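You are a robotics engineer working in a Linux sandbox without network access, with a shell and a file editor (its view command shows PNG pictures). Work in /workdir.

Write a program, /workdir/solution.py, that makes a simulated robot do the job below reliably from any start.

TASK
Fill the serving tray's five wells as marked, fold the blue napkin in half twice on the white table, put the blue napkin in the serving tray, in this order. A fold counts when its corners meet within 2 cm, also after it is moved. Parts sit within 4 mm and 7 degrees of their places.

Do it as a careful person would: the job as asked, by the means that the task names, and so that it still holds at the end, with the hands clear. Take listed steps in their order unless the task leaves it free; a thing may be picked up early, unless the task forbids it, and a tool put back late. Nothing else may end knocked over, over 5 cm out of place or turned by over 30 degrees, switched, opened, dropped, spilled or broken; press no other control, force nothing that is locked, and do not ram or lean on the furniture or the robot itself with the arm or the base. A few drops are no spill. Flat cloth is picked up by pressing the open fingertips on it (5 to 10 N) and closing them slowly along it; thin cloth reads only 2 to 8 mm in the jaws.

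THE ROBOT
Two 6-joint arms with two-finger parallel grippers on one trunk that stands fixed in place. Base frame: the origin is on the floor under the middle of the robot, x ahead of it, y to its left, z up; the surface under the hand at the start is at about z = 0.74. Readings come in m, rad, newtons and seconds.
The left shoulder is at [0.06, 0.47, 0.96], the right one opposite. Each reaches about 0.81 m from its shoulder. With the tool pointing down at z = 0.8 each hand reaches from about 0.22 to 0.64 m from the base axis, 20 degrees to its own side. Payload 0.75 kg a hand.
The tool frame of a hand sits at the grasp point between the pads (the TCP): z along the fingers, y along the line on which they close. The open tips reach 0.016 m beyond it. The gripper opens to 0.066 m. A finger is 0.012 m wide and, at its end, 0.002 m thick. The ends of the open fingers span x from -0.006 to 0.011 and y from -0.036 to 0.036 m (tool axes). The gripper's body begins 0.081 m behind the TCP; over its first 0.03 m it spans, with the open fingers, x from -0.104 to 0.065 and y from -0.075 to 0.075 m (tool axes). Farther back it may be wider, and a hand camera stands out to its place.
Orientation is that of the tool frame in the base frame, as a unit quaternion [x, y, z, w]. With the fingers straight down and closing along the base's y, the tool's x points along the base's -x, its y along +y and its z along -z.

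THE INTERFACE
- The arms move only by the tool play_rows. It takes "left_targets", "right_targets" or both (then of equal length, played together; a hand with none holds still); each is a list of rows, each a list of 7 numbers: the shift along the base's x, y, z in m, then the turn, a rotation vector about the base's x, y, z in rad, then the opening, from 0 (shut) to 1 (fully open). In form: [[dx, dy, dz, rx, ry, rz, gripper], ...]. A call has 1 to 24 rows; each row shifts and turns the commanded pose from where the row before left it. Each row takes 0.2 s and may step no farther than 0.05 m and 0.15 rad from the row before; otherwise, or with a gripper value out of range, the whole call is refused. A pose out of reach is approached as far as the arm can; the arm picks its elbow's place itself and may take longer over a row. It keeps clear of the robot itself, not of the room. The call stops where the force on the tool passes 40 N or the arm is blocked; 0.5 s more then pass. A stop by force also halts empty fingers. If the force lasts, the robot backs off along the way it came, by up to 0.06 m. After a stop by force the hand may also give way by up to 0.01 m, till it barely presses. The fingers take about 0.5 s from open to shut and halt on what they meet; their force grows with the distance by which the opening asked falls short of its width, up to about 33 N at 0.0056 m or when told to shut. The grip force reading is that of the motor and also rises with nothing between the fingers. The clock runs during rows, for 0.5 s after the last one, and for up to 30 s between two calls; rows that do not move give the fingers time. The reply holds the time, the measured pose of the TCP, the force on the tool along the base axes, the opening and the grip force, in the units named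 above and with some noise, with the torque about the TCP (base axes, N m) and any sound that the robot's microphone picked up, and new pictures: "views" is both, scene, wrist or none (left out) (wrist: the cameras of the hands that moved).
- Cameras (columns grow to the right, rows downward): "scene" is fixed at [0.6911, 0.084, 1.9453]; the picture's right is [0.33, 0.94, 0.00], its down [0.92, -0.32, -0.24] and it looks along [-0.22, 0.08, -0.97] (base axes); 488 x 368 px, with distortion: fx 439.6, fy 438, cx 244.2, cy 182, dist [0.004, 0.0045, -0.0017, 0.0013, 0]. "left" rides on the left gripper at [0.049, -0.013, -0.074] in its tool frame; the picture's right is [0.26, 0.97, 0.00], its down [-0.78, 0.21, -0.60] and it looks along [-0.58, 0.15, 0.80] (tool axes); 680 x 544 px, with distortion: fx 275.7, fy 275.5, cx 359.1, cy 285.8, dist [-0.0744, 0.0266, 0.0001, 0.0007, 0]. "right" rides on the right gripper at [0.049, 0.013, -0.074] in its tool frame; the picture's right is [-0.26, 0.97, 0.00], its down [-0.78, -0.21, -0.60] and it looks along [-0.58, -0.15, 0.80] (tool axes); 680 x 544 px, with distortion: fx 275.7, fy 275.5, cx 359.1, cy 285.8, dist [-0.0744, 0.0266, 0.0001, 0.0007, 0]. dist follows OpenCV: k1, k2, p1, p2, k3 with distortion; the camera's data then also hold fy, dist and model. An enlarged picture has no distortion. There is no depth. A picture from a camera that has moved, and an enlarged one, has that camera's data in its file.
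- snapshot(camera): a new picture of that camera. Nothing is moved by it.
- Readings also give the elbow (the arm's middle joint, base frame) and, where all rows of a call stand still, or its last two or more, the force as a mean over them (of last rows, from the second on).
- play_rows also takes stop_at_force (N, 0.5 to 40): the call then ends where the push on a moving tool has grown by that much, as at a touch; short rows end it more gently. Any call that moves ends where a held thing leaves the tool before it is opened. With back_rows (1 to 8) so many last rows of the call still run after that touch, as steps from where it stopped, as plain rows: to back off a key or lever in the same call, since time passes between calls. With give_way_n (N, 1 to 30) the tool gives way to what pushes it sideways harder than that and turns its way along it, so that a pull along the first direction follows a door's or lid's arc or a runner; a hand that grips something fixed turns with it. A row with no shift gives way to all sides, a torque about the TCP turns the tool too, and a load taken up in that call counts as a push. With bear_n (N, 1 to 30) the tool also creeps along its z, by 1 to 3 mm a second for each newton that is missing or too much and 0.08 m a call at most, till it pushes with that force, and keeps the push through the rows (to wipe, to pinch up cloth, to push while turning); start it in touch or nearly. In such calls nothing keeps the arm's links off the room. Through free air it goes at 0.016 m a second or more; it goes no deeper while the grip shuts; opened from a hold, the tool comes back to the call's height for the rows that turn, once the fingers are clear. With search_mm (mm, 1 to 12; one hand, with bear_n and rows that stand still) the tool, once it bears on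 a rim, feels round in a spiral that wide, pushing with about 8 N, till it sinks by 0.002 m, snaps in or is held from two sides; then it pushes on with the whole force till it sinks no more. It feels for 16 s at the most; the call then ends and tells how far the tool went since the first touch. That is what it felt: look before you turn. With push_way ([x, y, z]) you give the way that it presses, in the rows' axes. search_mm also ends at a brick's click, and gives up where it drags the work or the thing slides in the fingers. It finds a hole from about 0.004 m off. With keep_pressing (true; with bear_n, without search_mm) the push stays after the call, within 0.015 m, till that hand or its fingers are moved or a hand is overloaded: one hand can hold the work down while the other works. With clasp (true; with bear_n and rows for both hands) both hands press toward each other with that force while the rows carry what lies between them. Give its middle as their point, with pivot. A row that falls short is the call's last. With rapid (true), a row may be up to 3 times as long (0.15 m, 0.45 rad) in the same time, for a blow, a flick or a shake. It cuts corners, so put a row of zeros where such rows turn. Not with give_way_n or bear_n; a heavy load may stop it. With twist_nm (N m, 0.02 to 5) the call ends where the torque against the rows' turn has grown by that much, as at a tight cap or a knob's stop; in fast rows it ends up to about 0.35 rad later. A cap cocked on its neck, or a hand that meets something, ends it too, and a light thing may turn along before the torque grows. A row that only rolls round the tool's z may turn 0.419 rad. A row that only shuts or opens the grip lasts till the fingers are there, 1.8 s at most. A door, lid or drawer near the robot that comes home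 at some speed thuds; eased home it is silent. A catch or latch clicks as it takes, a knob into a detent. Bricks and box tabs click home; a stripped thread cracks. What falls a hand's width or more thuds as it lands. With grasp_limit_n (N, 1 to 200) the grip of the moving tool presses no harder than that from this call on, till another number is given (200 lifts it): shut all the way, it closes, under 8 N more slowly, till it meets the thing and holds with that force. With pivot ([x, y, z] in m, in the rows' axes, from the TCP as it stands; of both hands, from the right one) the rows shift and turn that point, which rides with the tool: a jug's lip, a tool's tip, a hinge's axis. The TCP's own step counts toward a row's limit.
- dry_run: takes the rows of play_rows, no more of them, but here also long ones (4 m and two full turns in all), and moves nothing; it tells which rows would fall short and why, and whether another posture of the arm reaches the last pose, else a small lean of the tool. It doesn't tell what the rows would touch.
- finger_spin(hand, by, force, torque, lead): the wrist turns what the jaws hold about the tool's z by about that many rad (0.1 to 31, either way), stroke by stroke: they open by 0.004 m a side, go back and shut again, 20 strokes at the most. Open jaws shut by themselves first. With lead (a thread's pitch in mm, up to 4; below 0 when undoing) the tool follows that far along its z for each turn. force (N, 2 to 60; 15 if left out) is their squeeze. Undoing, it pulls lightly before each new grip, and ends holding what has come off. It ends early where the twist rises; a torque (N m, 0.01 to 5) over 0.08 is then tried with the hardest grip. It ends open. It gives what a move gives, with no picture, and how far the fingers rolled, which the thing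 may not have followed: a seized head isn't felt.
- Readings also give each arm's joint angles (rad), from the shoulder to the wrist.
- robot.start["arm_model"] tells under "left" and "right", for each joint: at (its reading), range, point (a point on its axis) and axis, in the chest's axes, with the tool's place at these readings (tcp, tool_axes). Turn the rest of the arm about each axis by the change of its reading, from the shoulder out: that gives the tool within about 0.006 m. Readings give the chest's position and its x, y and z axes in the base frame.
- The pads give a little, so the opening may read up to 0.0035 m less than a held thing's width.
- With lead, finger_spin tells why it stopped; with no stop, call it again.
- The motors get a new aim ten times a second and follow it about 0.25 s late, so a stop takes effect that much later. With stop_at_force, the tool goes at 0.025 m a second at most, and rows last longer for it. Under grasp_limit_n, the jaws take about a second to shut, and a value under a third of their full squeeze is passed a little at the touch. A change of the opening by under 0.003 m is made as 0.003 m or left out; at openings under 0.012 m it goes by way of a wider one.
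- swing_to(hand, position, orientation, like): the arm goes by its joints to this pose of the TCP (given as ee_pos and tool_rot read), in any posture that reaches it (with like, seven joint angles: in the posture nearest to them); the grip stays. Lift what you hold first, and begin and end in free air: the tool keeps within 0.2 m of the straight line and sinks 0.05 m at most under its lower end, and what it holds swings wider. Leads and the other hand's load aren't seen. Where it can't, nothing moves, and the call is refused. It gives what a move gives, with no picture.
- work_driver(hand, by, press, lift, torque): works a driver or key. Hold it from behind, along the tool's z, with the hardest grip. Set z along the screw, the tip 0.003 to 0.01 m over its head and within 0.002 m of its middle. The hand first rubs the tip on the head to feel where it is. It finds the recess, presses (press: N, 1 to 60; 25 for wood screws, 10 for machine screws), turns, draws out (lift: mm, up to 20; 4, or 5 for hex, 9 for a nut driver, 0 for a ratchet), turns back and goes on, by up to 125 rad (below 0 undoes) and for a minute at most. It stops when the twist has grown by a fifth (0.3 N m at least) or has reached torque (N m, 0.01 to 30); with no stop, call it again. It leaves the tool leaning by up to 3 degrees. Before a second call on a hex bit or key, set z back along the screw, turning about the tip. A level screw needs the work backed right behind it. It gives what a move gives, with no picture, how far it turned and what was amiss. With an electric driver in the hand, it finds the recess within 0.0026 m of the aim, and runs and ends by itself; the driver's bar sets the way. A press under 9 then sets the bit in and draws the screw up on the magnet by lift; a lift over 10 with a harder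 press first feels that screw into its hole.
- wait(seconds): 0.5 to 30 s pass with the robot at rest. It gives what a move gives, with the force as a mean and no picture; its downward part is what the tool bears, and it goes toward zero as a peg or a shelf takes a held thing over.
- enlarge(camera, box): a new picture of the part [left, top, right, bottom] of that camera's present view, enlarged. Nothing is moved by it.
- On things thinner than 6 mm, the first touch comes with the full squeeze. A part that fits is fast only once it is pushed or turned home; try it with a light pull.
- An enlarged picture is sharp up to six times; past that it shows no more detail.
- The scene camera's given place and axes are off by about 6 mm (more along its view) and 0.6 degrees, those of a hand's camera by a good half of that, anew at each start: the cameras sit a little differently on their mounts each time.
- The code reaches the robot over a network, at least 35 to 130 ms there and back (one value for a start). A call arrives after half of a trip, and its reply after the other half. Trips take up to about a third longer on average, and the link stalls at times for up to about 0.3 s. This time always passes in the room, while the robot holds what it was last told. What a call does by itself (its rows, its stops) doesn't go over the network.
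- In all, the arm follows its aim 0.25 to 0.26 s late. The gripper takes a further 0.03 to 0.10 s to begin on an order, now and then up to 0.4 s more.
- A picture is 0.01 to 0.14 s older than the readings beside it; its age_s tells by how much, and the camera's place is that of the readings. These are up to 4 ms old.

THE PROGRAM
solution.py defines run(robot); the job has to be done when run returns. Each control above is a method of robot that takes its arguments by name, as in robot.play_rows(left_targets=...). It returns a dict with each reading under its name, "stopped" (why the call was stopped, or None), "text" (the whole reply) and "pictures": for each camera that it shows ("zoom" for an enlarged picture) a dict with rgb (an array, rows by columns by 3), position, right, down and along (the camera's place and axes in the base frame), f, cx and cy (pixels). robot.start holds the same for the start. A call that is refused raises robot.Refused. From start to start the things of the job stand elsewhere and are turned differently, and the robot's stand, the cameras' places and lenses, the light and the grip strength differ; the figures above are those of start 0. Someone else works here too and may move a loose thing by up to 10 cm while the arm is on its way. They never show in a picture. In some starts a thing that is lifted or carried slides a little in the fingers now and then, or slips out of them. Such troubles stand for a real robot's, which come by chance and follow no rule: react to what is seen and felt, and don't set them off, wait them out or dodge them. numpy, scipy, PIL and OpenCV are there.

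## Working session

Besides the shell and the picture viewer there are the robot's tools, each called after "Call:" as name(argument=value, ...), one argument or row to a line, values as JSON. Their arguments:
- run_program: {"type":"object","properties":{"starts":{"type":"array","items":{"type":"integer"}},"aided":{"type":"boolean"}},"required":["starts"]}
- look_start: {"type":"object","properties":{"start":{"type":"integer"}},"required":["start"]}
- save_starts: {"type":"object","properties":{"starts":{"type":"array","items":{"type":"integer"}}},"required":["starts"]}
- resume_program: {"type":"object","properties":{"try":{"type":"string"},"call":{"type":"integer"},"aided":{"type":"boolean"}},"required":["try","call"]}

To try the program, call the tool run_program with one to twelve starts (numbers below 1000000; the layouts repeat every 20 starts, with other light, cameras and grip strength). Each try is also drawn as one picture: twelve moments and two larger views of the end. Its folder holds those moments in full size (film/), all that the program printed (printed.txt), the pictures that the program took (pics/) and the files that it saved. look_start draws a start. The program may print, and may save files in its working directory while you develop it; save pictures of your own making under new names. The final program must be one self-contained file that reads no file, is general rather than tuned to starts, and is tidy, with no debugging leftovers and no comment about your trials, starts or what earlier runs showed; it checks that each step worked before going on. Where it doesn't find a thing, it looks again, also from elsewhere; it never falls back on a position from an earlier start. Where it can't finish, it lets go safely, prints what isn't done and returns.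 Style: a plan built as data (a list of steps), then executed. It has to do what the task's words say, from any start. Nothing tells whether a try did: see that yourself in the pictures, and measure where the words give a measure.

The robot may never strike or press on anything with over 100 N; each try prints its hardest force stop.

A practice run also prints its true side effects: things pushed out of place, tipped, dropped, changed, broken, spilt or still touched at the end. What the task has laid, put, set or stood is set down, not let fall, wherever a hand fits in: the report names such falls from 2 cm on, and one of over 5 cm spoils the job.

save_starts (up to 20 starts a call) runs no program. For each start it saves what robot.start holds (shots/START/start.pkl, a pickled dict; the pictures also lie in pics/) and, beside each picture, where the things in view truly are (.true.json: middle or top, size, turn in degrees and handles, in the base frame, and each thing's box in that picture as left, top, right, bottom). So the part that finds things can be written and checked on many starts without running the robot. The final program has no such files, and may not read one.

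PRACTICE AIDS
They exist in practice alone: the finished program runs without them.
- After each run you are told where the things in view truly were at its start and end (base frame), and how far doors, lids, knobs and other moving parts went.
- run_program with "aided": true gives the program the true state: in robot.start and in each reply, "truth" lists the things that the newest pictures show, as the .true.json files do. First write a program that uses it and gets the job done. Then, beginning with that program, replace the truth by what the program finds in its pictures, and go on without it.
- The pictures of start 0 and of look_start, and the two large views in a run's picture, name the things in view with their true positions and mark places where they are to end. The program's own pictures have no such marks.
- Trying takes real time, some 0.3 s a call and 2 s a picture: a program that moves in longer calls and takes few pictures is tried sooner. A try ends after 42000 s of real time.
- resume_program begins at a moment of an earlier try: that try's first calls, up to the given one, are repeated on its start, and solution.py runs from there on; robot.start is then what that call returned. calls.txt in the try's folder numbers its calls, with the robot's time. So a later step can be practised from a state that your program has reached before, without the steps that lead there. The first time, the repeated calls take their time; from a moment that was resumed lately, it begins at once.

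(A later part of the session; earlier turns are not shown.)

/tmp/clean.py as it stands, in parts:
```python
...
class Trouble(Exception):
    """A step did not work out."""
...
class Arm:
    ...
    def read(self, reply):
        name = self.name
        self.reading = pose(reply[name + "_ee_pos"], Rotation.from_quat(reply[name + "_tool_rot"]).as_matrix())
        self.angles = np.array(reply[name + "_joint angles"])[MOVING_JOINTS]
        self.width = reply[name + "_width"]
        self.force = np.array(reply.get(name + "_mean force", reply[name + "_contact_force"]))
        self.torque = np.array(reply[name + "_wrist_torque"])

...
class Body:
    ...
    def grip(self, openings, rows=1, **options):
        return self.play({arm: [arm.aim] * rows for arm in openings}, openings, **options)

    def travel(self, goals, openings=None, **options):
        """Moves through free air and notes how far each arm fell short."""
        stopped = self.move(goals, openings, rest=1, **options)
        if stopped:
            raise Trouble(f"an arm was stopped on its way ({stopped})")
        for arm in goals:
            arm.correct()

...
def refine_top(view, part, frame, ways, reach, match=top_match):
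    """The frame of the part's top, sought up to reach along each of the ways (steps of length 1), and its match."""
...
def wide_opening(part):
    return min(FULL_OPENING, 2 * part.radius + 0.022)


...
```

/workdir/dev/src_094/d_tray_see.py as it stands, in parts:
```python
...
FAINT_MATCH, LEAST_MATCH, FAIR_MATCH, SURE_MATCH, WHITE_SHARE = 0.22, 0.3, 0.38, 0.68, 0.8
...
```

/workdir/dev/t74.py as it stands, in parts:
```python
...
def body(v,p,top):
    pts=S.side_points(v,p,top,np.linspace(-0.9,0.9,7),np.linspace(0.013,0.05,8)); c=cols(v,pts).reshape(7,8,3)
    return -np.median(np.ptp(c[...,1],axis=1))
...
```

```bash
cd /workdir && ls src/ && wc -l src/* && grep -n "def straighten" -A70 src/*.py | head -150
```

```text
a_geom.py
b_arm.py
c_cloth_see.py
d_tray_see.py
e_fill.py
f_fold.py
g_carry.py
z_dev.py
   252 src/a_geom.py
   436 src/b_arm.py
   170 src/c_cloth_see.py
   360 src/d_tray_see.py
   552 src/e_fill.py
   423 src/f_fold.py
   138 src/g_carry.py
   115 src/z_dev.py
  2446 total
src/g_carry.py:79:def straighten(body, tray, part):
src/g_carry.py-80-    """If the napkin has left the shaker leaning in its well, closes the fingers loosely round it, which rights it."""
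src/g_carry.py-81-    if not crosses_wells(tray):
src/g_carry.py-82-        return
src/g_carry.py-83-    arm, top, way = body.left, tray.seat(part), -tray.frame[:3, 1]
src/g_carry.py-84-    tools = [holding(part, top, pointing_down(heading(way) + side * np.pi / 2)) for side in (-1, 1)]
src/g_carry.py-85-    tool = arm.leaning(min(tools, key=lambda tool: abs(arm.angles_for(tool)[5])), way, 0.012)
src/g_carry.py-86-    aside = pose(0.01 * way) @ tool
src/g_carry.py-87-    for _ in range(3):
src/g_carry.py-88-        body.travel({arm: [cruising(arm, arm.tool), cruising(arm, tool), raised(aside, 0.045)]},
src/g_carry.py-89-                    {arm: FULL_OPENING}, views="wrist")
src/g_carry.py-90-        view = tray.look(body, arm) or body.hand_view(arm); say("UPRIGHT?", part.name, [round(refine_top(view, part, top, np.eye(6)[:2], 0.003, m)[1], 2) for m in (top_match, close_match)], TRUTH and [t["tilt"] for n, t in TRUTH.items() if n.endswith(part.name) and "tilt" in t])
src/g_carry.py-91-        if refine_top(view, part, top, np.eye(6)[:2], 0.003, close_match)[1] > FAIR_MATCH:
src/g_carry.py-92-            return
src/g_carry.py-93-        body.travel({arm: aside}, step=0.012)
src/g_carry.py-94-        body.travel({arm: tool}, {arm: 2 * part.radius + 0.003}, step=0.003, views="wrist")
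src/g_carry.py-95-        body.grip({arm: wide_opening(part)}, rows=2)
src/g_carry.py-96-
src/g_carry.py-97-
src/g_carry.py-98-def check_tray(body, tray):
src/g_carry.py-99-    """Looks whether the parts are still in their wells and the napkin lies flat within the rim."""
src/g_carry.py-100-    tray.survey(body)
src/g_carry.py-101-    square = see_square(body, FLOOR_TOP); spread("END")
src/g_carry.py-102-    local = apply(inverse(tray.frame), square.outline) - BAY_MIDDLE
src/g_carry.py-103-    say("FINAL seated", len(tray.seated), "margins", ints(BAY_HALF + local.min(0)[:2]), ints(BAY_HALF - local.max(0)[:2]), "sides", ints(square.box()[1]), "off", ints((square.box()[0][:3, 3] - bay_frame(tray)[:3, 3]) @ bay_frame(tray)[:3, :2]), "turn", round(np.degrees(wrap(4 * (heading(square.box()[0][:3, 0]) - heading(tray.frame[:3, 0]))) / 4)))
src/g_carry.py-104-    if len(tray.seated) < len(PARTS):
src/g_carry.py-105-        raise Trouble("a part has left its well")
src/g_carry.py-106-    if (abs(local[:, :2]) - BAY_HALF).max() > 0.015:
src/g_carry.py-107-        raise Trouble("the napkin lies over the tray's rim")
src/g_carry.py-108-
src/g_carry.py-109-
src/g_carry.py-110-# ---------------------------------------------------------------- the plan
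src/g_carry.py-111-
src/g_carry.py-112-Step = namedtuple("Step", "what action things")
src/g_carry.py-113-
src/g_carry.py-114-
src/g_carry.py-115-def make_plan():
src/g_carry.py-116-    weave = Weave()
src/g_carry.py-117-    return [Step("find the tray and its parts", get_bearings, ()),
src/g_carry.py-118-            *[Step(f"stand the {part.name} in its well", fill_well, (part,)) for part in PARTS],
src/g_carry.py-119-            Step("fold the napkin in half", fold_once, (weave,)),
src/g_carry.py-120-            Step("take the folded napkin's open corner", take_open_corner, (weave,)),
src/g_carry.py-121-            Step("fold the napkin in half again", fold_again, (weave,)),
src/g_carry.py-122-            Step("lay the napkin in the tray", lay_in_tray, ()),
src/g_carry.py-123-            *[Step(f"see that the {part.name} still stands upright", straighten, (part,)) for part in (SALT, PEPPER)],
src/g_carry.py-124-            Step("check the filled tray", check_tray, ())]
src/g_carry.py-125-
src/g_carry.py-126-
src/g_carry.py-127-def run(robot):
src/g_carry.py-128-    """Works through the plan; whatever stops a step, the hands let go and what is left undone is printed."""
src/g_carry.py-129-    body, tray, plan = Body(robot), Tray(), make_plan()
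src/g_carry.py-130-    for index, step in enumerate(plan):
src/g_carry.py-131-        try:
src/g_carry.py-132-            step.action(body, tray, *step.things)
src/g_carry.py-133-        except Exception as trouble:
src/g_carry.py-134-            print(f"Stopped: {trouble}.\nNot done: {'; '.join(each.what for each in plan[index:])}.")
src/g_carry.py-135-            with suppress(Trouble, robot.Refused):
src/g_carry.py-136-                stand_down(body)
src/g_carry.py-137-            return
src/g_carry.py-138-        print(f"Done: {step.what}.")
```

```bash
cd /workdir && grep -h "UPRIGHT" runs/*/log.txt 2>/dev/null | tail -80; ls runs | tail -30
```

```text
UPRIGHT? salt shaker [np.float64(0.83), np.float32(0.69)] [0]
UPRIGHT? pepper shaker [np.float64(0.75), np.float32(0.75)] [0]
UPRIGHT? salt shaker [np.float64(0.84), np.float32(0.5)] [0]
UPRIGHT? pepper shaker [np.float64(0.78), np.float32(0.5)] [0]
UPRIGHT? salt shaker [np.float64(0.85), np.float32(0.75)] [0]
UPRIGHT? salt shaker [np.float64(0.85), np.float32(0.77)] [0]
UPRIGHT? pepper shaker [np.float64(0.78), np.float32(0.81)] [0]
UPRIGHT? salt shaker [np.float64(0.88), np.float32(0.8)] [0]
UPRIGHT? pepper shaker [np.float64(0.8), np.float32(0.8)] [0]
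UPRIGHT? salt shaker [np.float64(0.87), np.float32(0.74)] [0]
UPRIGHT? pepper shaker [np.float64(0.83), np.float32(0.74)] [0]
UPRIGHT? salt shaker [np.float64(0.87), np.float32(0.72)] [0]
UPRIGHT? pepper shaker [np.float64(0.82), np.float32(0.7)] [0]
UPRIGHT? salt shaker [np.float64(0.25), np.float32(0.13)] [24]
UPRIGHT? salt shaker [np.float64(0.88), np.float32(0.73)] [0]
UPRIGHT? salt shaker [np.float64(0.88), np.float32(0.71)] [0]
UPRIGHT? pepper shaker [np.float64(0.84), np.float32(0.73)] [0]
UPRIGHT? salt shaker [np.float64(0.88), np.float32(0.8)] [0]
UPRIGHT? pepper shaker [np.float64(0.84), np.float32(0.78)] [0]
UPRIGHT? salt shaker [np.float64(0.86), np.float32(0.69)] [0]
UPRIGHT? pepper shaker [np.float64(0.79), np.float32(0.72)] [0]
UPRIGHT? salt shaker [np.float64(0.88), np.float32(0.7)] [0]
UPRIGHT? pepper shaker [np.float64(0.86), np.float32(0.76)] [0]
UPRIGHT? salt shaker [np.float64(0.9), np.float32(0.78)] [0]
UPRIGHT? pepper shaker [np.float64(0.84), np.float32(0.82)] [0]
UPRIGHT? salt shaker [np.float64(0.88), np.float32(0.8)] [0]
UPRIGHT? pepper shaker [np.float64(0.83), np.float32(0.83)] [0]
UPRIGHT? salt shaker [np.float64(0.89), np.float32(0.82)] [0]
UPRIGHT? pepper shaker [np.float64(0.21), np.float32(0.34)] [26]
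UPRIGHT? pepper shaker [np.float64(0.85), np.float32(0.79)] [0]
UPRIGHT? salt shaker [np.float64(0.88), np.float32(0.7)] [0]
UPRIGHT? pepper shaker [np.float64(0.2), np.float32(0.35)] [26]
UPRIGHT? pepper shaker [np.float64(0.8), np.float32(0.75)] [0]
UPRIGHT? salt shaker [np.float64(0.8), np.float32(0.76)] [0]
UPRIGHT? pepper shaker [np.float64(0.74), np.float32(0.73)] [0]
UPRIGHT? salt shaker [np.float64(0.88), np.float32(0.68)] [0]
UPRIGHT? pepper shaker [np.float64(0.19), np.float32(0.41)] [25]
087_start345
088_start345
089_start345
090_start357
091_start357
092_start357
093_start360
093_start361
093_start363
093_start365
093_start370
093_start371
093_start374
093_start375
093_start377
093_start378
093_start379
093_start427
094_start301
094_start305
094_start309
094_start328
094_start339
094_start345
094_start354
094_start356
094_start357
094_start358
094_start370
094_start375
```

```bash
cd /workdir && cat src/g_carry.py | sed -n 1,78p; grep -n "FAIR_MATCH\|GOOD_MATCH" src/*.py; grep -h "UPRIGHT" runs/*/log.txt | sed 's/np.float[0-9]*//g' | awk '{print $4,$5,$6}' | tr -d '[](),' | sort -n | awk '{printf "%s/%s/%s  ", $1,$2,$3}'
```

```text
# ---------------------------------------------------------------- laying the napkin in the tray

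CORNER_DEPTHS, TOWED_LENGTH = (0.032, 0.033, 0.037, 0.042), 0.135


def towing(start, end, sweep):
    """Frames for a hand that tows a flat thing from lying behind the frame start to lying behind the frame end.

    The smaller the sweep, the more of the turning is done at the two ends.
    """
    tails = [apply(start, -TOWED_LENGTH * Y), apply(end, -(TOWED_LENGTH + sweep / 7) * Y)]
    curve = CubicHermiteSpline([0, 1], tails, [sweep * start[:3, 1], sweep * end[:3, 1]])
    frames = [start]
    for share in np.linspace(0, 1, 300):
        frame = flat(curve(share), heading(curve(share, 1)) - np.pi / 2) @ pose(TOWED_LENGTH * Y)
        if np.linalg.norm(frame[:3, 3] - frames[-1][:3, 3]) > 0.011:
            frames.append(frame)
    return frames[1:] + straight(frames[-1], end, 0.012)


def towing_heights(tray, frames):
    """How high the leading corner has to be at each frame for the napkin to pass over the rim and the parts."""
    ways = np.r_[0, np.cumsum(np.linalg.norm(np.diff([frame[:3, 3] for frame in frames], axis=0), axis=1))]
    needs = np.full(len(frames), 0.07)
    for index in np.flatnonzero(ways < ways[-1] - 0.1):
        for part in tray.tops:
            aside, ahead, height = apply(inverse(frames[index]), tray.top(part)[:3, 3])
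            if abs(aside) < 0.1 + part.radius and abs(ahead + 0.02) < 0.04 + part.radius:
                needs[index] = max(needs[index], min(0.17, height + 0.04 + 0.7 * abs(aside)))
    heights = (needs - 0.7 * abs(ways - ways[:, None])).max(1)
    return np.minimum(heights, np.minimum(0.035 + 1.2 * ways, FLOOR_TOP + 0.012 + 0.9 * (ways[-1] - ways)))


def crosses_wells(tray):
    """Whether the row of wells lies to the right of the bay, so that the napkin has to pass over it."""
    return tray.frame[1, 1] < -np.sqrt(0.5)


def passes_glass(tray):
    """Whether the row of wells lies on the near side, so that the napkin has to go round the tall glass."""
    return tray.frame[0, 1] < -np.sqrt(0.5)


def bay_frame(tray):
    """The frame of the napkin's place in the tray, with y along the diagonal on which it comes in."""
    yaw = wrap(4 * heading(tray.frame[:3, 0])) / 4 + np.pi / 4 * (1 if passes_glass(tray) else -1)
    return flat(apply(tray.frame, BAY_MIDDLE), yaw)


def lay_in_tray(body, tray):
    """Nips the folded napkin where all its layers join, lifts that corner and tows the rest after it into the tray."""
    arm = body.left
    for depth in CORNER_DEPTHS:
        tray.survey(body)
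        square = see_square(body, 0.0); spread("before carry")
        frame, _ = square.box(); note("stack", ints(frame[:2, 3]), ints(square.box()[1]), np.degrees(heading(frame[:3, 0])))
        ahead = unit(frame[:3, 1] - frame[:3, 0])
        anchor = square.border(frame[:3, 3], ahead, 0.02) - depth * ahead
        hold = nip(anchor, ahead, depth + 0.018, astride(arm, anchor, heading(ahead) - np.pi / 2, 0).tool, 0.157, 0.005)
        if pinch(body, square.edges[(square.edges.points - anchor) @ ahead < -0.01], {arm: hold}, 4, 0.022):
            break
    else:
        raise Trouble("the folded napkin is not caught")
    start = flat(apply(arm.tool, TIP), heading(ahead) - np.pi / 2)
    sweep, veer = (0.14, 0.06) if passes_glass(tray) else (0.28, 0.0)
    frames = towing(start, bay_frame(tray) @ pose(Y * ((anchor - frame[:3, 3]) @ ahead), turn(-UP * veer)), sweep)
    tools = [arm.leaning(tip_at(apply(each, UP * height), each @ pose(axes=pointing_down(0))), spare=0.008)
             for each, height in zip(frames, towing_heights(tray, frames))]
    note("room", round(1e3 * min(tray.clearance(apply(tool, hand_points(0))) for tool in tools[:-3])), ints(towing_heights(tray, frames).max()))
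    tools = [raised(arm.tool, 0.02)] + tools; towed(arm, start, 0)
    for way in np.array_split(np.arange(len(tools)), 6):
        body.travel({arm: [tools[index] for index in way]}, step=0.02, views="wrist"); towed(arm, frames[way[-1] - 1], way[-1])
        check_hold([arm])
    let_go(body, arm, frames[-1][:3, 1], 0.04)


src/d_tray_see.py:32:FAINT_MATCH, LEAST_MATCH, FAIR_MATCH, SURE_MATCH, WHITE_SHARE = 0.22, 0.3, 0.38, 0.68, 0.8
src/e_fill.py:87:        return match + tint_match(view, part, top, np.zeros((1, 6)))[0] > FAIR_MATCH and astray < 0.004
src/e_fill.py:454:        if match < FAIR_MATCH:
src/g_carry.py:91:        if refine_top(view, part, top, np.eye(6)[:2], 0.003, close_match)[1] > FAIR_MATCH:
0.19/0.41/25  0.2/0.35/26  0.21/0.34/26  0.25/0.13/24  0.74/0.73/0  0.75/0.75/0  0.78/0.5/0  0.78/0.81/0  0.79/0.72/0  0.8/0.75/0  0.8/0.76/0  0.8/0.8/0  0.82/0.7/0  0.83/0.69/0  0.83/0.74/0  0.83/0.83/0  0.84/0.5/0  0.84/0.73/0  0.84/0.78/0  0.84/0.82/0  0.85/0.75/0  0.85/0.77/0  0.85/0.79/0  0.86/0.69/0  0.86/0.76/0  0.87/0.72/0  0.87/0.74/0  0.88/0.68/0  0.88/0.7/0  0.88/0.7/0  0.88/0.71/0  0.88/0.73/0  0.88/0.8/0  0.88/0.8/0  0.88/0.8/0  0.89/0.82/0  0.9/0.78/0  
```

```bash
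cd /workdir && cat src/d_tray_see.py
```

```text
# ---------------------------------------------------------------- seeing the tray and its parts

# The tray's frame lies on the table under its middle, with x along the row of wells and y toward that row.
TRAY_HALF = np.array([0.1495, 0.165])
BLOCK_Y, BLOCK_TOP, RIM_TOP, FLOOR_TOP, WELL_FLOOR = 0.075, 0.032, 0.0242, 0.006, 0.018
WELL_Y, LABEL_Y, LABEL_HALF = 0.1283, 0.087, np.array([0.02235, 0.00776])
BAY_MIDDLE, BAY_HALF = np.array([0.0, -0.0415, FLOOR_TOP]), np.array([0.141, 0.115])
TRAY_BOXES = np.array([[[-0.15, 0.073, 0], [0.15, 0.165, BLOCK_TOP]], [[-0.15, -0.165, 0], [0.15, -0.156, RIM_TOP]],
                       [[-0.15, -0.165, 0], [-0.141, 0.075, RIM_TOP]], [[0.141, -0.165, 0], [0.15, 0.075, RIM_TOP]],
                       [[-0.15, -0.165, 0], [0.15, 0.165, FLOOR_TOP]]])
WELL_LOOK, SIDE_LOOK = (0.45, 0.5, 0.5, 0.0), (0.5, 0.75, 0.9, 0.5)
CORNER_SIGNS = np.array([[-1, -1], [1, -1], [1, 1], [-1, 1]])

# A part's top is a bright ring as wide as its wall, or a cap with holes; hue is log(red / green) and log(blue / green)
# there. It is held depth below its top. Its well lies behind the label with its name, which has the given look.
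Part = namedtuple("Part", "name radius foot height wall holes hue contrast depth well_x well_radius label")
GLASS = Part("juice glass", radius=0.028, foot=0.0245, height=0.080, wall=0.0024, holes=0, hue=(0.05, 0.0),
             contrast=0.1, depth=0.009, well_x=-0.11246, well_radius=0.02733, label=(-0.46, -0.77, -0.91, 0.4))
DIP = Part("dip pot", radius=0.025, foot=0.0215, height=0.046, wall=0.003, holes=0, hue=(-0.4, -0.3),
           contrast=0.3, depth=0.003, well_x=-0.04316, well_radius=0.02436, label=(0.09, -0.54, -0.36, 0.25))
BUTTER = Part("butter pot", radius=0.0215, foot=0.018, height=0.042, wall=0.003, holes=0, hue=(0.15, -0.9),
              contrast=0.3, depth=0.003, well_x=0.02012, well_radius=0.02084, label=(-0.64, -0.76, -0.15, 0.35))
SALT = Part("salt shaker", radius=0.013, foot=0.013, height=0.0535, wall=0.0, holes=6, hue=(0.03, 0.0),
            contrast=0.4, depth=0.011, well_x=0.07341, well_radius=0.01531, label=(-0.69, -0.91, -1.03, 0.45))
PEPPER = Part("pepper shaker", radius=0.013, foot=0.013, height=0.0535, wall=0.0, holes=3, hue=(0.03, 0.0),
              contrast=0.4, depth=0.011, well_x=0.12135, well_radius=0.01518, label=(0.6, 0.43, 0.3, 0.0))
PARTS = (BUTTER, DIP, SALT, PEPPER, GLASS)
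HOLE_RING, CAP_RISE = 0.0055, 0.0012
ROLLING_WAYS = np.eye(6)[[0, 1, 5]] * [1, 1, 1, 30, 30, 30]
FAINT_MATCH, LEAST_MATCH, FAIR_MATCH, SURE_MATCH, WHITE_SHARE = 0.22, 0.3, 0.38, 0.68, 0.8


def ring(count):
    angles = np.arange(count) * 2 * np.pi / count
    return np.stack([np.cos(angles), np.sin(angles), 0 * angles], 1)


def standing(part, ground, yaw, slant=0.0):
    """The frame of the part's top when it stands at this point, slanting toward yaw."""
    axes = turn(UP * yaw) @ turn(Y * slant)
    return pose(ground + UP * part.foot * np.sin(slant) + axes[:, 2] * part.height, axes)


def lying(part, ground, yaw):
    """The frame of the part's top when it lies on its side over this point, with its top toward yaw."""
    axes = turn(UP * yaw) @ turn(Y * np.arctan2(part.height, part.radius - part.foot))
    return pose(ground + UP * (part.radius + part.foot) / 2 + axes[:, 2] * part.height / 2, axes)


def lies(top):
    return top[2, 2] < 0.85


def box_distance(points, boxes):
    beyond = np.maximum(boxes[:, 0] - points[:, None], points[:, None] - boxes[:, 1])
    return np.linalg.norm(np.maximum(beyond, 0), axis=2).min()


def ground_height(points):
    """How high a part stands at these places of the tray's frame: on the table or block, in the bay or a well."""
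    on_tray = (abs(points[:, :2]) < TRAY_HALF).all(1)
    in_well = np.min([np.hypot(points[:, 0] - part.well_x, points[:, 1] - WELL_Y) for part in PARTS], 0) < 0.012
    on_block = on_tray & (points[:, 1] > BLOCK_Y)
    return np.select([in_well, on_block, on_tray], [WELL_FLOOR + 0.003, BLOCK_TOP, FLOOR_TOP], 0.0)


def beyond_bay(points):
    """How far these points of the tray's frame lie outside its bay."""
    return (abs(points - BAY_MIDDLE)[..., :2] - BAY_HALF).max(-1)


def propped(part, top, tray):
    """The frame of the lying part's top if, with its foot in the bay, it rests on whatever edge it reaches across."""
    local = inverse(tray) @ top
    foot, yaw = axis_points(part, local)[2], heading(local[:3, 2])
    if beyond_bay(foot) > -0.5 * part.foot:
        return top
    underside = np.linspace([part.foot, 0, -part.height], [part.radius, 0, -0.004], 20)
    for slant in np.arange(np.arctan2(part.height, part.radius - part.foot), 0.6, -0.035):
        local = standing(part, np.r_[foot[:2], FLOOR_TOP], yaw, slant)
        if box_distance(apply(local, underside), TRAY_BOXES[:4]) > 0:
            break
    return tray @ local


def axis_points(part, top):
    """The top, middle and foot of the part."""
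    return apply(top, np.outer([0, -0.5, -1], UP * part.height))


def tray_edges(eye):
    """The tray's edges as seen from this point, all in the tray's frame."""
    edges = Edges()
    for part in PARTS:
        edges += Edges.circle([part.well_x, WELL_Y, BLOCK_TOP], part.well_radius, WELL_LOOK, 24)
        corners = np.c_[[part.well_x, LABEL_Y] + CORNER_SIGNS * LABEL_HALF, [BLOCK_TOP] * 4]
        for index, count in enumerate((11, 4, 11, 4)):
            edges += Edges.line(corners[index], corners[(index + 1) % 4], part.label, count)
    x, y = TRAY_HALF
    corners = np.array([[-x, -y], [x, -y], [x, BLOCK_Y], [x, y], [-x, y], [-x, BLOCK_Y]])
    for start, end in zip(corners, np.roll(corners, -1, 0)):
        facing = np.cross([*(end - start), 0], UP)[:2] @ (eye[:2] - start) > 0
        height = 0 if facing else BLOCK_TOP if min(start[1], end[1]) >= BLOCK_Y else RIM_TOP
        edges += Edges.line([*start, height], [*end, height], SIDE_LOOK, int(np.linalg.norm(end - start) / 0.008))
    return edges


def spot_tray(view):
    """The tray's frame, roughly: where its brown shape and its two coloured labels match the picture best."""
    plan = Map(view, (0.0, -0.6), (1.1, 0.85), TABLE_Z + RIM_TOP, 0.005)
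    red, green, blue = np.moveaxis(np.log(plan.shade + 0.03), -1, 0)
    brown = np.clip((red - blue - 0.15) / 0.15, 0, 1) * (green < -0.6) * (red > green)
    yellow = (green - blue > 0.5) & (green > -0.8)
    layers = np.dstack([brown, blue > -0.4, green - red > 0.25, yellow]).astype(np.float32)
    offsets = np.arange(-48, 49) * plan.cell
    options = []
    for yaw in np.radians(np.arange(0, 360, 4)):
        local = (grid(offsets, offsets, [0]) @ turn(UP * yaw)).reshape(len(offsets), len(offsets), 3)[..., :2]
        beyond = (abs(local) - TRAY_HALF).max(-1)
        labels = [(abs(local - [part.well_x, LABEL_Y]) < LABEL_HALF + 0.002).all(-1) for part in (DIP, BUTTER)]
        shapes = [beyond < 0, (beyond > 0) & (beyond < 0.02), *labels]
        template = np.dstack([shape * weight / shape.sum() for shape, weight in zip(shapes, (3, 1, 0.6, 0.6))])
        _, score, _, cell = cv2.minMaxLoc(cv2.matchTemplate(layers, template.astype(np.float32), cv2.TM_CCORR))
        options.append((score, yaw, plan.place(np.add(cell, 48))[0]))
    _, yaw, middle = max(options, key=lambda option: option[0])
    return flat(middle, yaw)


def fit_tray(view, frame, loose):
    """The tray's frame from a rough one, and how far the scene camera has to be moved for its size to be right.

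    The camera's distance is in doubt by about loose. None if the tray is not there.
    """
    camera = inverse(frame) @ view.camera
    edges, shifts = tray_edges(camera[:3, 3]), np.arange(-0.018, 0.0181, 0.003)
    rough = best_camera(view, edges, camera, np.zeros(3), grid(shifts, shifts, [0], [0], [0], 4 * shifts), 3)
    steps = np.c_[np.eye(6)[:, [0, 1, 5]] * [0.01, 0.01, 0.05], np.r_[loose * unit(rough[:3, 3]), 0, 0, 0]]
    fit = max((Fit(view, lambda x: edges, lambda x: nudged(rough, steps @ x, np.zeros(3)), [0, 0, 0, back], (5, 3, 3))
               for back in (0, -1.5, 1.5)), key=lambda fit: fit.count)
    note("tray fit", fit.count, round(fit.share, 2), 1e3 * steps @ fit.x)
    if fit.share < 0.45:
        return None
    frame = view.camera @ inverse(nudged(rough, steps[:, :3] @ fit.x[:3], np.zeros(3)))
    return frame, frame[:3, :3] @ steps[:3, 3] * fit.x[3]


def circle_colours(view, frame, steps, radii, count):
    """The log colours on circles round the frame's origin after each of the steps, and where the second is in view."""
    circles = (np.reshape(radii, (-1, 1, 1)) * ring(count)).reshape(-1, 3) @ frame[:3, :3].T
    points = frame[:3, 3] + steps[:, None, :3] + circles + np.cross(steps[:, None, 3:], circles)
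    pixels = view.project(points).reshape(len(steps), len(radii), count, 2)
    return np.log(view.colour(pixels) + 8), view.sees(pixels[:, 1])


def top_match(view, part, frame, steps, width):
    """How well the picture shows the part's top after each of these steps from the frame at its middle; 1 is best.

    The top is lighter than what lies beside it, unless that is white.
    """
    radii = part.radius + np.array([-width, width, width - part.wall, -width - part.wall][:4 if part.wall else 2])
    colours, seen = circle_colours(view, frame, steps, radii, 36)
    hues = colours[:, 0, :, ::2] - colours[:, 0, :, 1:2]
    light = colours[..., 1:].mean(-1) if part.hue[1] > -0.1 else colours[..., 1]
    beside_white = colours[:, 1::2].min(-1) > np.log(WHITE_SHARE * view.white)
    rises = (light[:, ::2] - light[:, 1::2]) * np.where(beside_white, -1, 1)
    rise = np.maximum(np.tanh(rises / part.contrast), -0.4).mean(1)
    return (rise * np.exp(-((hues - part.hue) ** 2).sum(-1) / 0.3) * seen).sum(1) / np.maximum(seen.sum(1), 22)


def outline(view, part, frame, count=48):
    """Points round the part as the camera sees it with its top at the frame, and the directions that lead out of it."""
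    rims = apply(frame, np.r_[part.radius * ring(32), part.foot * ring(32) - UP * part.height])
    hull = rims[cv2.convexHull(view.project(rims).astype(np.float32), returnPoints=False)[:, 0]]
    hull = np.r_[hull, hull[:1]]
    ways = np.r_[0, np.cumsum(np.linalg.norm(np.diff(view.project(hull), axis=0), axis=1))]
    points = np.stack([np.interp(np.arange(count) * ways[-1] / count, ways, values) for values in hull.T], 1)
    return points, unit(np.cross(np.roll(points, -1, 0) - np.roll(points, 1, 0), points - view.camera[:3, 3]))


def stepped(points, frame, steps):
    """The points after each of these small steps of the frame."""
    return points + steps[:, None, :3] + np.cross(steps[:, None, 3:], points - frame[:3, 3])


def outline_colours(view, part, frame, steps, width):
    """The log colours just inside and outside the part's outline after each of the steps, and which are in view."""
    points, outward = outline(view, part, frame)
    pixels = [view.project(stepped(points, frame, steps) + side * width * outward) for side in (-1, 1)]
    return *(np.log(view.colour(each) + 8) for each in pixels), view.sees(pixels[1])


def outline_match(view, part, frame, steps, width):
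    """How well the picture shows the part's outline after each of the steps, against any background."""
    inner, outer, seen = outline_colours(view, part, frame, steps, 0.7 * width)
    return (np.tanh(np.linalg.norm(inner - outer, axis=-1) / 0.5) * seen).sum(1) / np.maximum(seen.sum(1), 24)


def shows_top(view, part, top):
    """Whether the camera sees enough of the part's top to place it; a cap that is seen nearly edge-on does not do."""
    return part.wall or unit(view.camera[:3, 3] - top[:3, 3]) @ top[:3, 2] > 0.4


def close_match(view, part, frame, steps, width):
    """Like top_match, but from near by: by both edges of a rim, or by the holes in a cap."""
    if part.wall:
        radii = part.radius + 0.45 * np.array([width, -width] * 2) - [0, 0, part.wall, part.wall]
        colours, _ = circle_colours(view, frame, steps, radii, 48)
        return np.tanh(np.linalg.norm(colours[:, ::2] - colours[:, 1::2], axis=-1) / (2 * part.contrast)).mean((1, 2))
    colours, _ = circle_colours(view, frame @ pose(UP * CAP_RISE), steps, HOLE_RING + np.array([0, -0.002, 0.002]), 48)
    light = colours.mean(-1)
    dark = np.tanh((light[:, 1:].min(1) - light[:, 0]) / 0.5)
    dark -= np.maximum(np.roll(dark, 3, 1), np.roll(dark, -3, 1)).clip(0)
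    return dark.clip(0).reshape(len(steps), part.holes, -1).mean(1).max(1)


def hue_match(view, part, colours):
    """Near 1 for those of the log colours that have the hue of the part's side."""
    colours = colours - np.log(view.whites + 8)
    astray = colours[..., ::2] - colours[..., 1:2] - part.hue
    return np.exp(-(astray ** 2).sum(-1) / (0.1 + 0.3 * np.dot(part.hue, part.hue)))


def tint_match(view, part, frame, steps):
    """What the glass adds to its match after each step by greying the brown tray; in dim light its rim is faint."""
    if part is not GLASS:
        return np.zeros(len(steps))
    inner, outer, _ = outline_colours(view, part, frame, steps, 0.003)
    browner = (outer - inner) @ [1, -0.5, -0.5]
    return 0.4 * (np.tanh(browner / 0.08) * hue_match(view, part, inner)).mean(1) - 0.1


def side_points(view, part, top, angles, depths):
    """Points on the part's side, at these angles from where it faces the camera and these depths below its top."""
    facing = heading(apply(inverse(top), view.camera[:3, 3]))
    return apply(top, [part.foot * level(facing + angle) - UP * depth for angle in angles for depth in depths])


def side_match(view, part, frame, steps, width):
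    """How well the picture shows the lying part after each of the steps: by its hue, its outline and a shaker's cap."""
    inner, outer, _ = outline_colours(view, part, frame, steps, width + 0.002)
    change = inner - outer - 0.85 * (inner - outer).mean(-1, keepdims=True)
    depths = np.r_[0.003, 0.006, np.linspace(0.3, 0.85, 4) * part.height]
    points = side_points(view, part, frame, np.linspace(-0.8, 0.8, 5), depths)
    colours = np.log(view.colour(view.project(stepped(points, frame, steps))) + 8).reshape(len(steps), 5, -1, 3)
    score = np.sqrt(hue_match(view, part, colours).mean((1, 2)))
    score *= (np.tanh(np.linalg.norm(change, axis=-1) / 0.2) * np.sqrt(hue_match(view, part, inner))).mean(1)
    if part.holes:
        light = np.quantile(colours[..., 1], 0.3, axis=1) - np.log(view.white)
        cap, side = light[:, :2].mean(1), light[:, 2:].mean(1)
        apart = np.tanh((side + 0.65) / 0.25)
        score *= (0.8 + 0.2 * np.tanh(np.sign(apart) * (side - cap) / 0.3)) * (0.5 + 0.5 * abs(apart))
    return score


def refine_top(view, part, frame, ways, reach, match=top_match):
    """The frame of the part's top, sought up to reach along each of the ways (steps of length 1), and its match."""
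    for spacing, width in ((0.0015 if match is top_match else 0.001, 0.0014), (0.0004, 0.001), (0.00015, 0.0008)):
        offsets = spacing * np.arange(-round(reach / spacing), round(reach / spacing) + 1)
        steps = grid(*[offsets] * len(ways)) @ ways
        scores = match(view, part, frame, steps, width)
        frame, reach = nudged(frame, steps[scores.argmax()]), spacing
    return frame, scores.max()


def side_light(views, part, top):
    """How light the part's side is in the pictures that show it; lying, it is better lit and gleams in the middle."""
    lights, weights = [], []
    for view in views:
        eye = apply(inverse(top), view.camera[:3, 3])
        angles = (-0.7, 0.7) if lies(top) else (0.0,)
        pixels = view.project(side_points(view, part, top, angles, np.linspace(0.02, 0.04, 6)))
        lights.append(view.colour(pixels)[:, 2].reshape(-1, 6).mean(1).min() / view.white / len(angles))
        sideways = (np.hypot(*eye[:2]) - part.radius) / np.linalg.norm(eye)
        weights.append(view.sees(pixels).all() * np.clip(sideways, 0, 0.37))
    return np.average(lights, weights=np.square(weights) + 1e-9)


def cap_contrast(view, part, top):
    """How much a shaker's side just below its top differs from that farther down, as it does at the cap."""
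    points = side_points(view, part, top, np.linspace(-0.9, 0.9, 7), (0.0035, 0.006, 0.013, 0.016))
    light = np.log(view.colour(view.project(points))[:, 1] + 8).reshape(7, 2, 2).mean(2)
    return np.median(abs(light[:, 0] - light[:, 1]))


def refine_lying(view, part, top, tray, reach):
    """The frame of the top of the part that lies about there, its match, and how well its taper or its cap fits."""
    for _ in range(4):
        top, match = refine_top(view, part, top, ROLLING_WAYS, reach, side_match)
        resting = propped(part, top, tray)
        if abs(resting[2, 2] - top[2, 2]) < 0.06:
            break
        top = resting
    fine, fit = refine_top(view, part, top, ROLLING_WAYS, 0.003, outline_match)
    return fine, match, cap_contrast(view, part, top) + cap_contrast(view, part, fine) if part.holes else fit


def refine_either_way(view, part, top, tray, reach):
    """The same if the part may also lie the other way round; it has to be seen from its side."""
    ends = axis_points(part, top)
    reversed_top = lying(part, np.r_[ends[1, :2], ends[:, 2].min() - part.foot], heading(-top[:3, 2]))
    tops, matches, fits = zip(*[refine_lying(view, part, guess, tray, reach) for guess in (top, reversed_top)])
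    note("ends", [(round(float(e), 2), round(float(m), 2), round(np.degrees(heading(t[:3, 2]))), round(np.degrees(np.arccos(t[2, 2])))) for e, t, m in zip(fits, tops, matches)])
    return tops[np.argmax(fits)], max(matches), max(fits)


def spot_standing(view, part, tray, places):
    """The frame of the part's top where it seems most to stand at one of the places, and its match."""
    off_rim = abs((abs(apply(inverse(tray), places)[:, :2]) - TRAY_HALF).max(1) + 0.0045) > 0.0045 + 0.7 * part.foot
    frame, steps = pose(tray[:3, 3] + UP * part.height), np.c_[places - tray[:3, 3], 0 * places][off_rim]
    scores, tints = np.concatenate([[top_match(view, part, frame, chunk, 0.0015), tint_match(view, part, frame, chunk)]
                                    for chunk in np.array_split(steps, 20)], 1)
    best = np.argmax(scores + tints)
    top, match = refine_top(view, part, nudged(frame, steps[best]), np.eye(6)[:2], 0.003)
    return top, (match + scores[best]) / 2


def spot_lying(view, part, tray, places):
    """The same for a part that lies on its side; its match is lowered to compare with that of a standing one."""
    colours = np.log(view.colour(view.project(places + UP * part.radius), 3) + 8)
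    places = places[np.argsort(-hue_match(view, part, colours))[:max(1, (hue_match(view, part, colours) > 0.4).sum())]]
    guesses, middle = [], view.on_plane(view.size / 2, TABLE_Z)[0]
    for yaw in np.radians(np.arange(0, 360, 15)):
        chunks = np.array_split(np.c_[places - middle, 0 * places], len(places) // 500 + 1)
        scores = np.concatenate([side_match(view, part, lying(part, middle, yaw), chunk, 0.002) for chunk in chunks])
        guesses.append((scores.max(), places[scores.argmax()], yaw))
    options = [refine_either_way(view, part, lying(part, place, yaw), tray, 0.005)
               for _, place, yaw in sorted(guesses, key=lambda guess: -guess[0])[:2]]
    top, match, _ = max(options, key=lambda option: option[1])
    return top, match - (0.18 if part.wall else 0.08)


def spot_part(view, part, tray, others, mistakes):
    """The frame of the part's top on or near the tray, clear of the tops of the others; None if it is not seen.

    A find outside the bay counts for less, and so does one that is like an earlier mistake.
    """
    best = (LEAST_MATCH, None)
    for in_bay in (True, False):
        for spot, spacing in ((spot_standing, 0.002), (spot_lying, 0.004)):
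            offsets = np.arange(-0.24, 0.24, spacing)
            places = grid(offsets, offsets, [0])
            places = places[(beyond_bay(places) < -0.5 * part.foot) == in_bay]
            places = apply(tray, places + np.outer(ground_height(places), UP))
            for other, top in others.items():
                for point in axis_points(other, top)[:, :2]:
                    places = places[np.linalg.norm(places[:, :2] - point, axis=1) > 0.9 * (part.radius + other.radius)]
            top, match = spot(view, part, tray, places)
            match += tint_match(view, part, top, np.zeros((1, 6)))[0]
            local = inverse(tray) @ top
            beyond = beyond_bay(axis_points(part, local))
            match -= 0.1 * (beyond.max() > 0.004 if local[2, 2] < 0.15 else beyond[2] > -0.5 * part.foot)
            match -= 0.15 * sum(lies(each) == lies(top) and np.linalg.norm(gap(each, local)[:2]) < 0.01
                                for each in mistakes)
            note("spotted", part.name, spot.__name__, in_bay, round(match, 2), 1e3 * top[:3, 3])
            best = max(best, (match, top), key=lambda option: option[0])
            if best[0] > SURE_MATCH:
                return best[1]
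    return best[1]
```

```bash
cd /workdir && python3 - <<'E'
p='src/g_carry.py'
s=open(p).read()
old=s[s.index('        if refine_top(view, part, top, np.eye(6)[:2], 0.003, close_match)[1] > FAIR_MATCH:'):s.index('def check_tray')]
new='''        if refine_top(view, part, top, np.eye(6)[:2], 0.003)[1] > 0.5:
            return
        body.travel({arm: aside}, step=0.012)
        body.travel({arm: tool}, {arm: 2 * part.radius + 0.003}, step=0.003, views="wrist")
        body.grip({arm: wide_opening(part)}, rows=2)
    raise Trouble(f"the {part.name} is not seen to stand upright")


'''
s=s.replace(old,new).replace('''    for _ in range(3):
        body.travel({arm: [cruising''','''    for _ in range(4):
        body.travel({arm: [cruising''')
open(p,'w').write(s)
E
sed -n 79,98p src/g_carry.py; cat dev/e33.py; cat dev/cq.py; cat dev/clean.py
```

```text
def straighten(body, tray, part):
    """If the napkin has left the shaker leaning in its well, closes the fingers loosely round it, which rights it."""
    if not crosses_wells(tray):
        return
    arm, top, way = body.left, tray.seat(part), -tray.frame[:3, 1]
    tools = [holding(part, top, pointing_down(heading(way) + side * np.pi / 2)) for side in (-1, 1)]
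    tool = arm.leaning(min(tools, key=lambda tool: abs(arm.angles_for(tool)[5])), way, 0.012)
    aside = pose(0.01 * way) @ tool
    for _ in range(4):
        body.travel({arm: [cruising(arm, arm.tool), cruising(arm, tool), raised(aside, 0.045)]},
                    {arm: FULL_OPENING}, views="wrist")
        view = tray.look(body, arm) or body.hand_view(arm); say("UPRIGHT?", part.name, [round(refine_top(view, part, top, np.eye(6)[:2], 0.003, m)[1], 2) for m in (top_match, close_match)], TRUTH and [t["tilt"] for n, t in TRUTH.items() if n.endswith(part.name) and "tilt" in t])
        if refine_top(view, part, top, np.eye(6)[:2], 0.003)[1] > 0.5:
            return
        body.travel({arm: aside}, step=0.012)
        body.travel({arm: tool}, {arm: 2 * part.radius + 0.003}, step=0.003, views="wrist")
        body.grip({arm: wide_opening(part)}, rows=2)
    raise Trouble(f"the {part.name} is not seen to stand upright")


_heights, _towing, _bay = towing_heights, towing, bay_frame
def towing_heights(tray, frames): return np.minimum(_heights(tray, frames), V.get("cap", 170) / 1e3)
def towing(start, end, sweep): return _towing(start, end, V.get("sweep", sweep * 1e3) / 1e3)
def bay_frame(tray): return pose(V.get("shift", 0) / 1e3 * tray.frame[:3, 0]) @ _bay(tray)
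def carry_trial(body, tray, weave):
    say("STEP lay the (job)", V.get("kind")); lay_in_tray(body, tray); check_tray(body, tray)
def trial(robot): drive(robot, lambda s: {})
"""queue carry jobs: cq.py RUN_START,... variant ..."""
import sys, json, time, re
for a in sys.argv[1].split(','):
    run,s=a.split('_'); call=int(re.findall(r'STEP lay the napkin in the tray (\d+)',open(f'/workdir/runs/{run}_start{s}/log.txt').read())[-1]); print(f'{run}_start{s}',call,'x',len(sys.argv[2:]))
    for name in sys.argv[2:]:
        V={'kind':name}
        for o in name.split('+'): k,_,x=o.partition('='); V[k]=float(x) if x else 1
        json.dump({'run':run,'call':call,'V':V,'do':'carry_trial'},open(f'/workdir/dev/jobs/{s}_{time.time():.4f}.json','w')); time.sleep(0.002)
"""Builds the clean solution.py from src/ without the development aids."""
import re, glob, sys, json, runpy
DEV = r'(?:note|say|trace|nap|state|spread|towed|map_truth|keep)\(|hands\(body\)'
V = json.load(open("dev/V.json"))
out = []
for path in sorted(glob.glob("src/[a-y]_*.py")):
    for line in open(path).read().split("\n")[:-1]:
        text = line.strip()
        if re.match(rf'(?:for [^:]*: |if [^:]*: )?(?:{DEV})', text) or text.endswith("#D"): continue
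        out.append(re.sub(rf'; (?:{DEV}).*$', '', line))
text = "\n".join(out) + "\n"
text = re.sub(r'V\["(\w+)"\]', lambda m: repr(V[m.group(1)]), text)
text = text.replace("except Trouble as t:", "except Trouble:")
target = sys.argv[1] if len(sys.argv) > 1 else "solution.py"
open(target, "w").write(text)
m = runpy.run_path(target); assert "run" in m
print("clean", len(out), "lines; longest", max(map(len, out)), "; left over:", re.findall(rf'\b(?:{DEV})', text))
```

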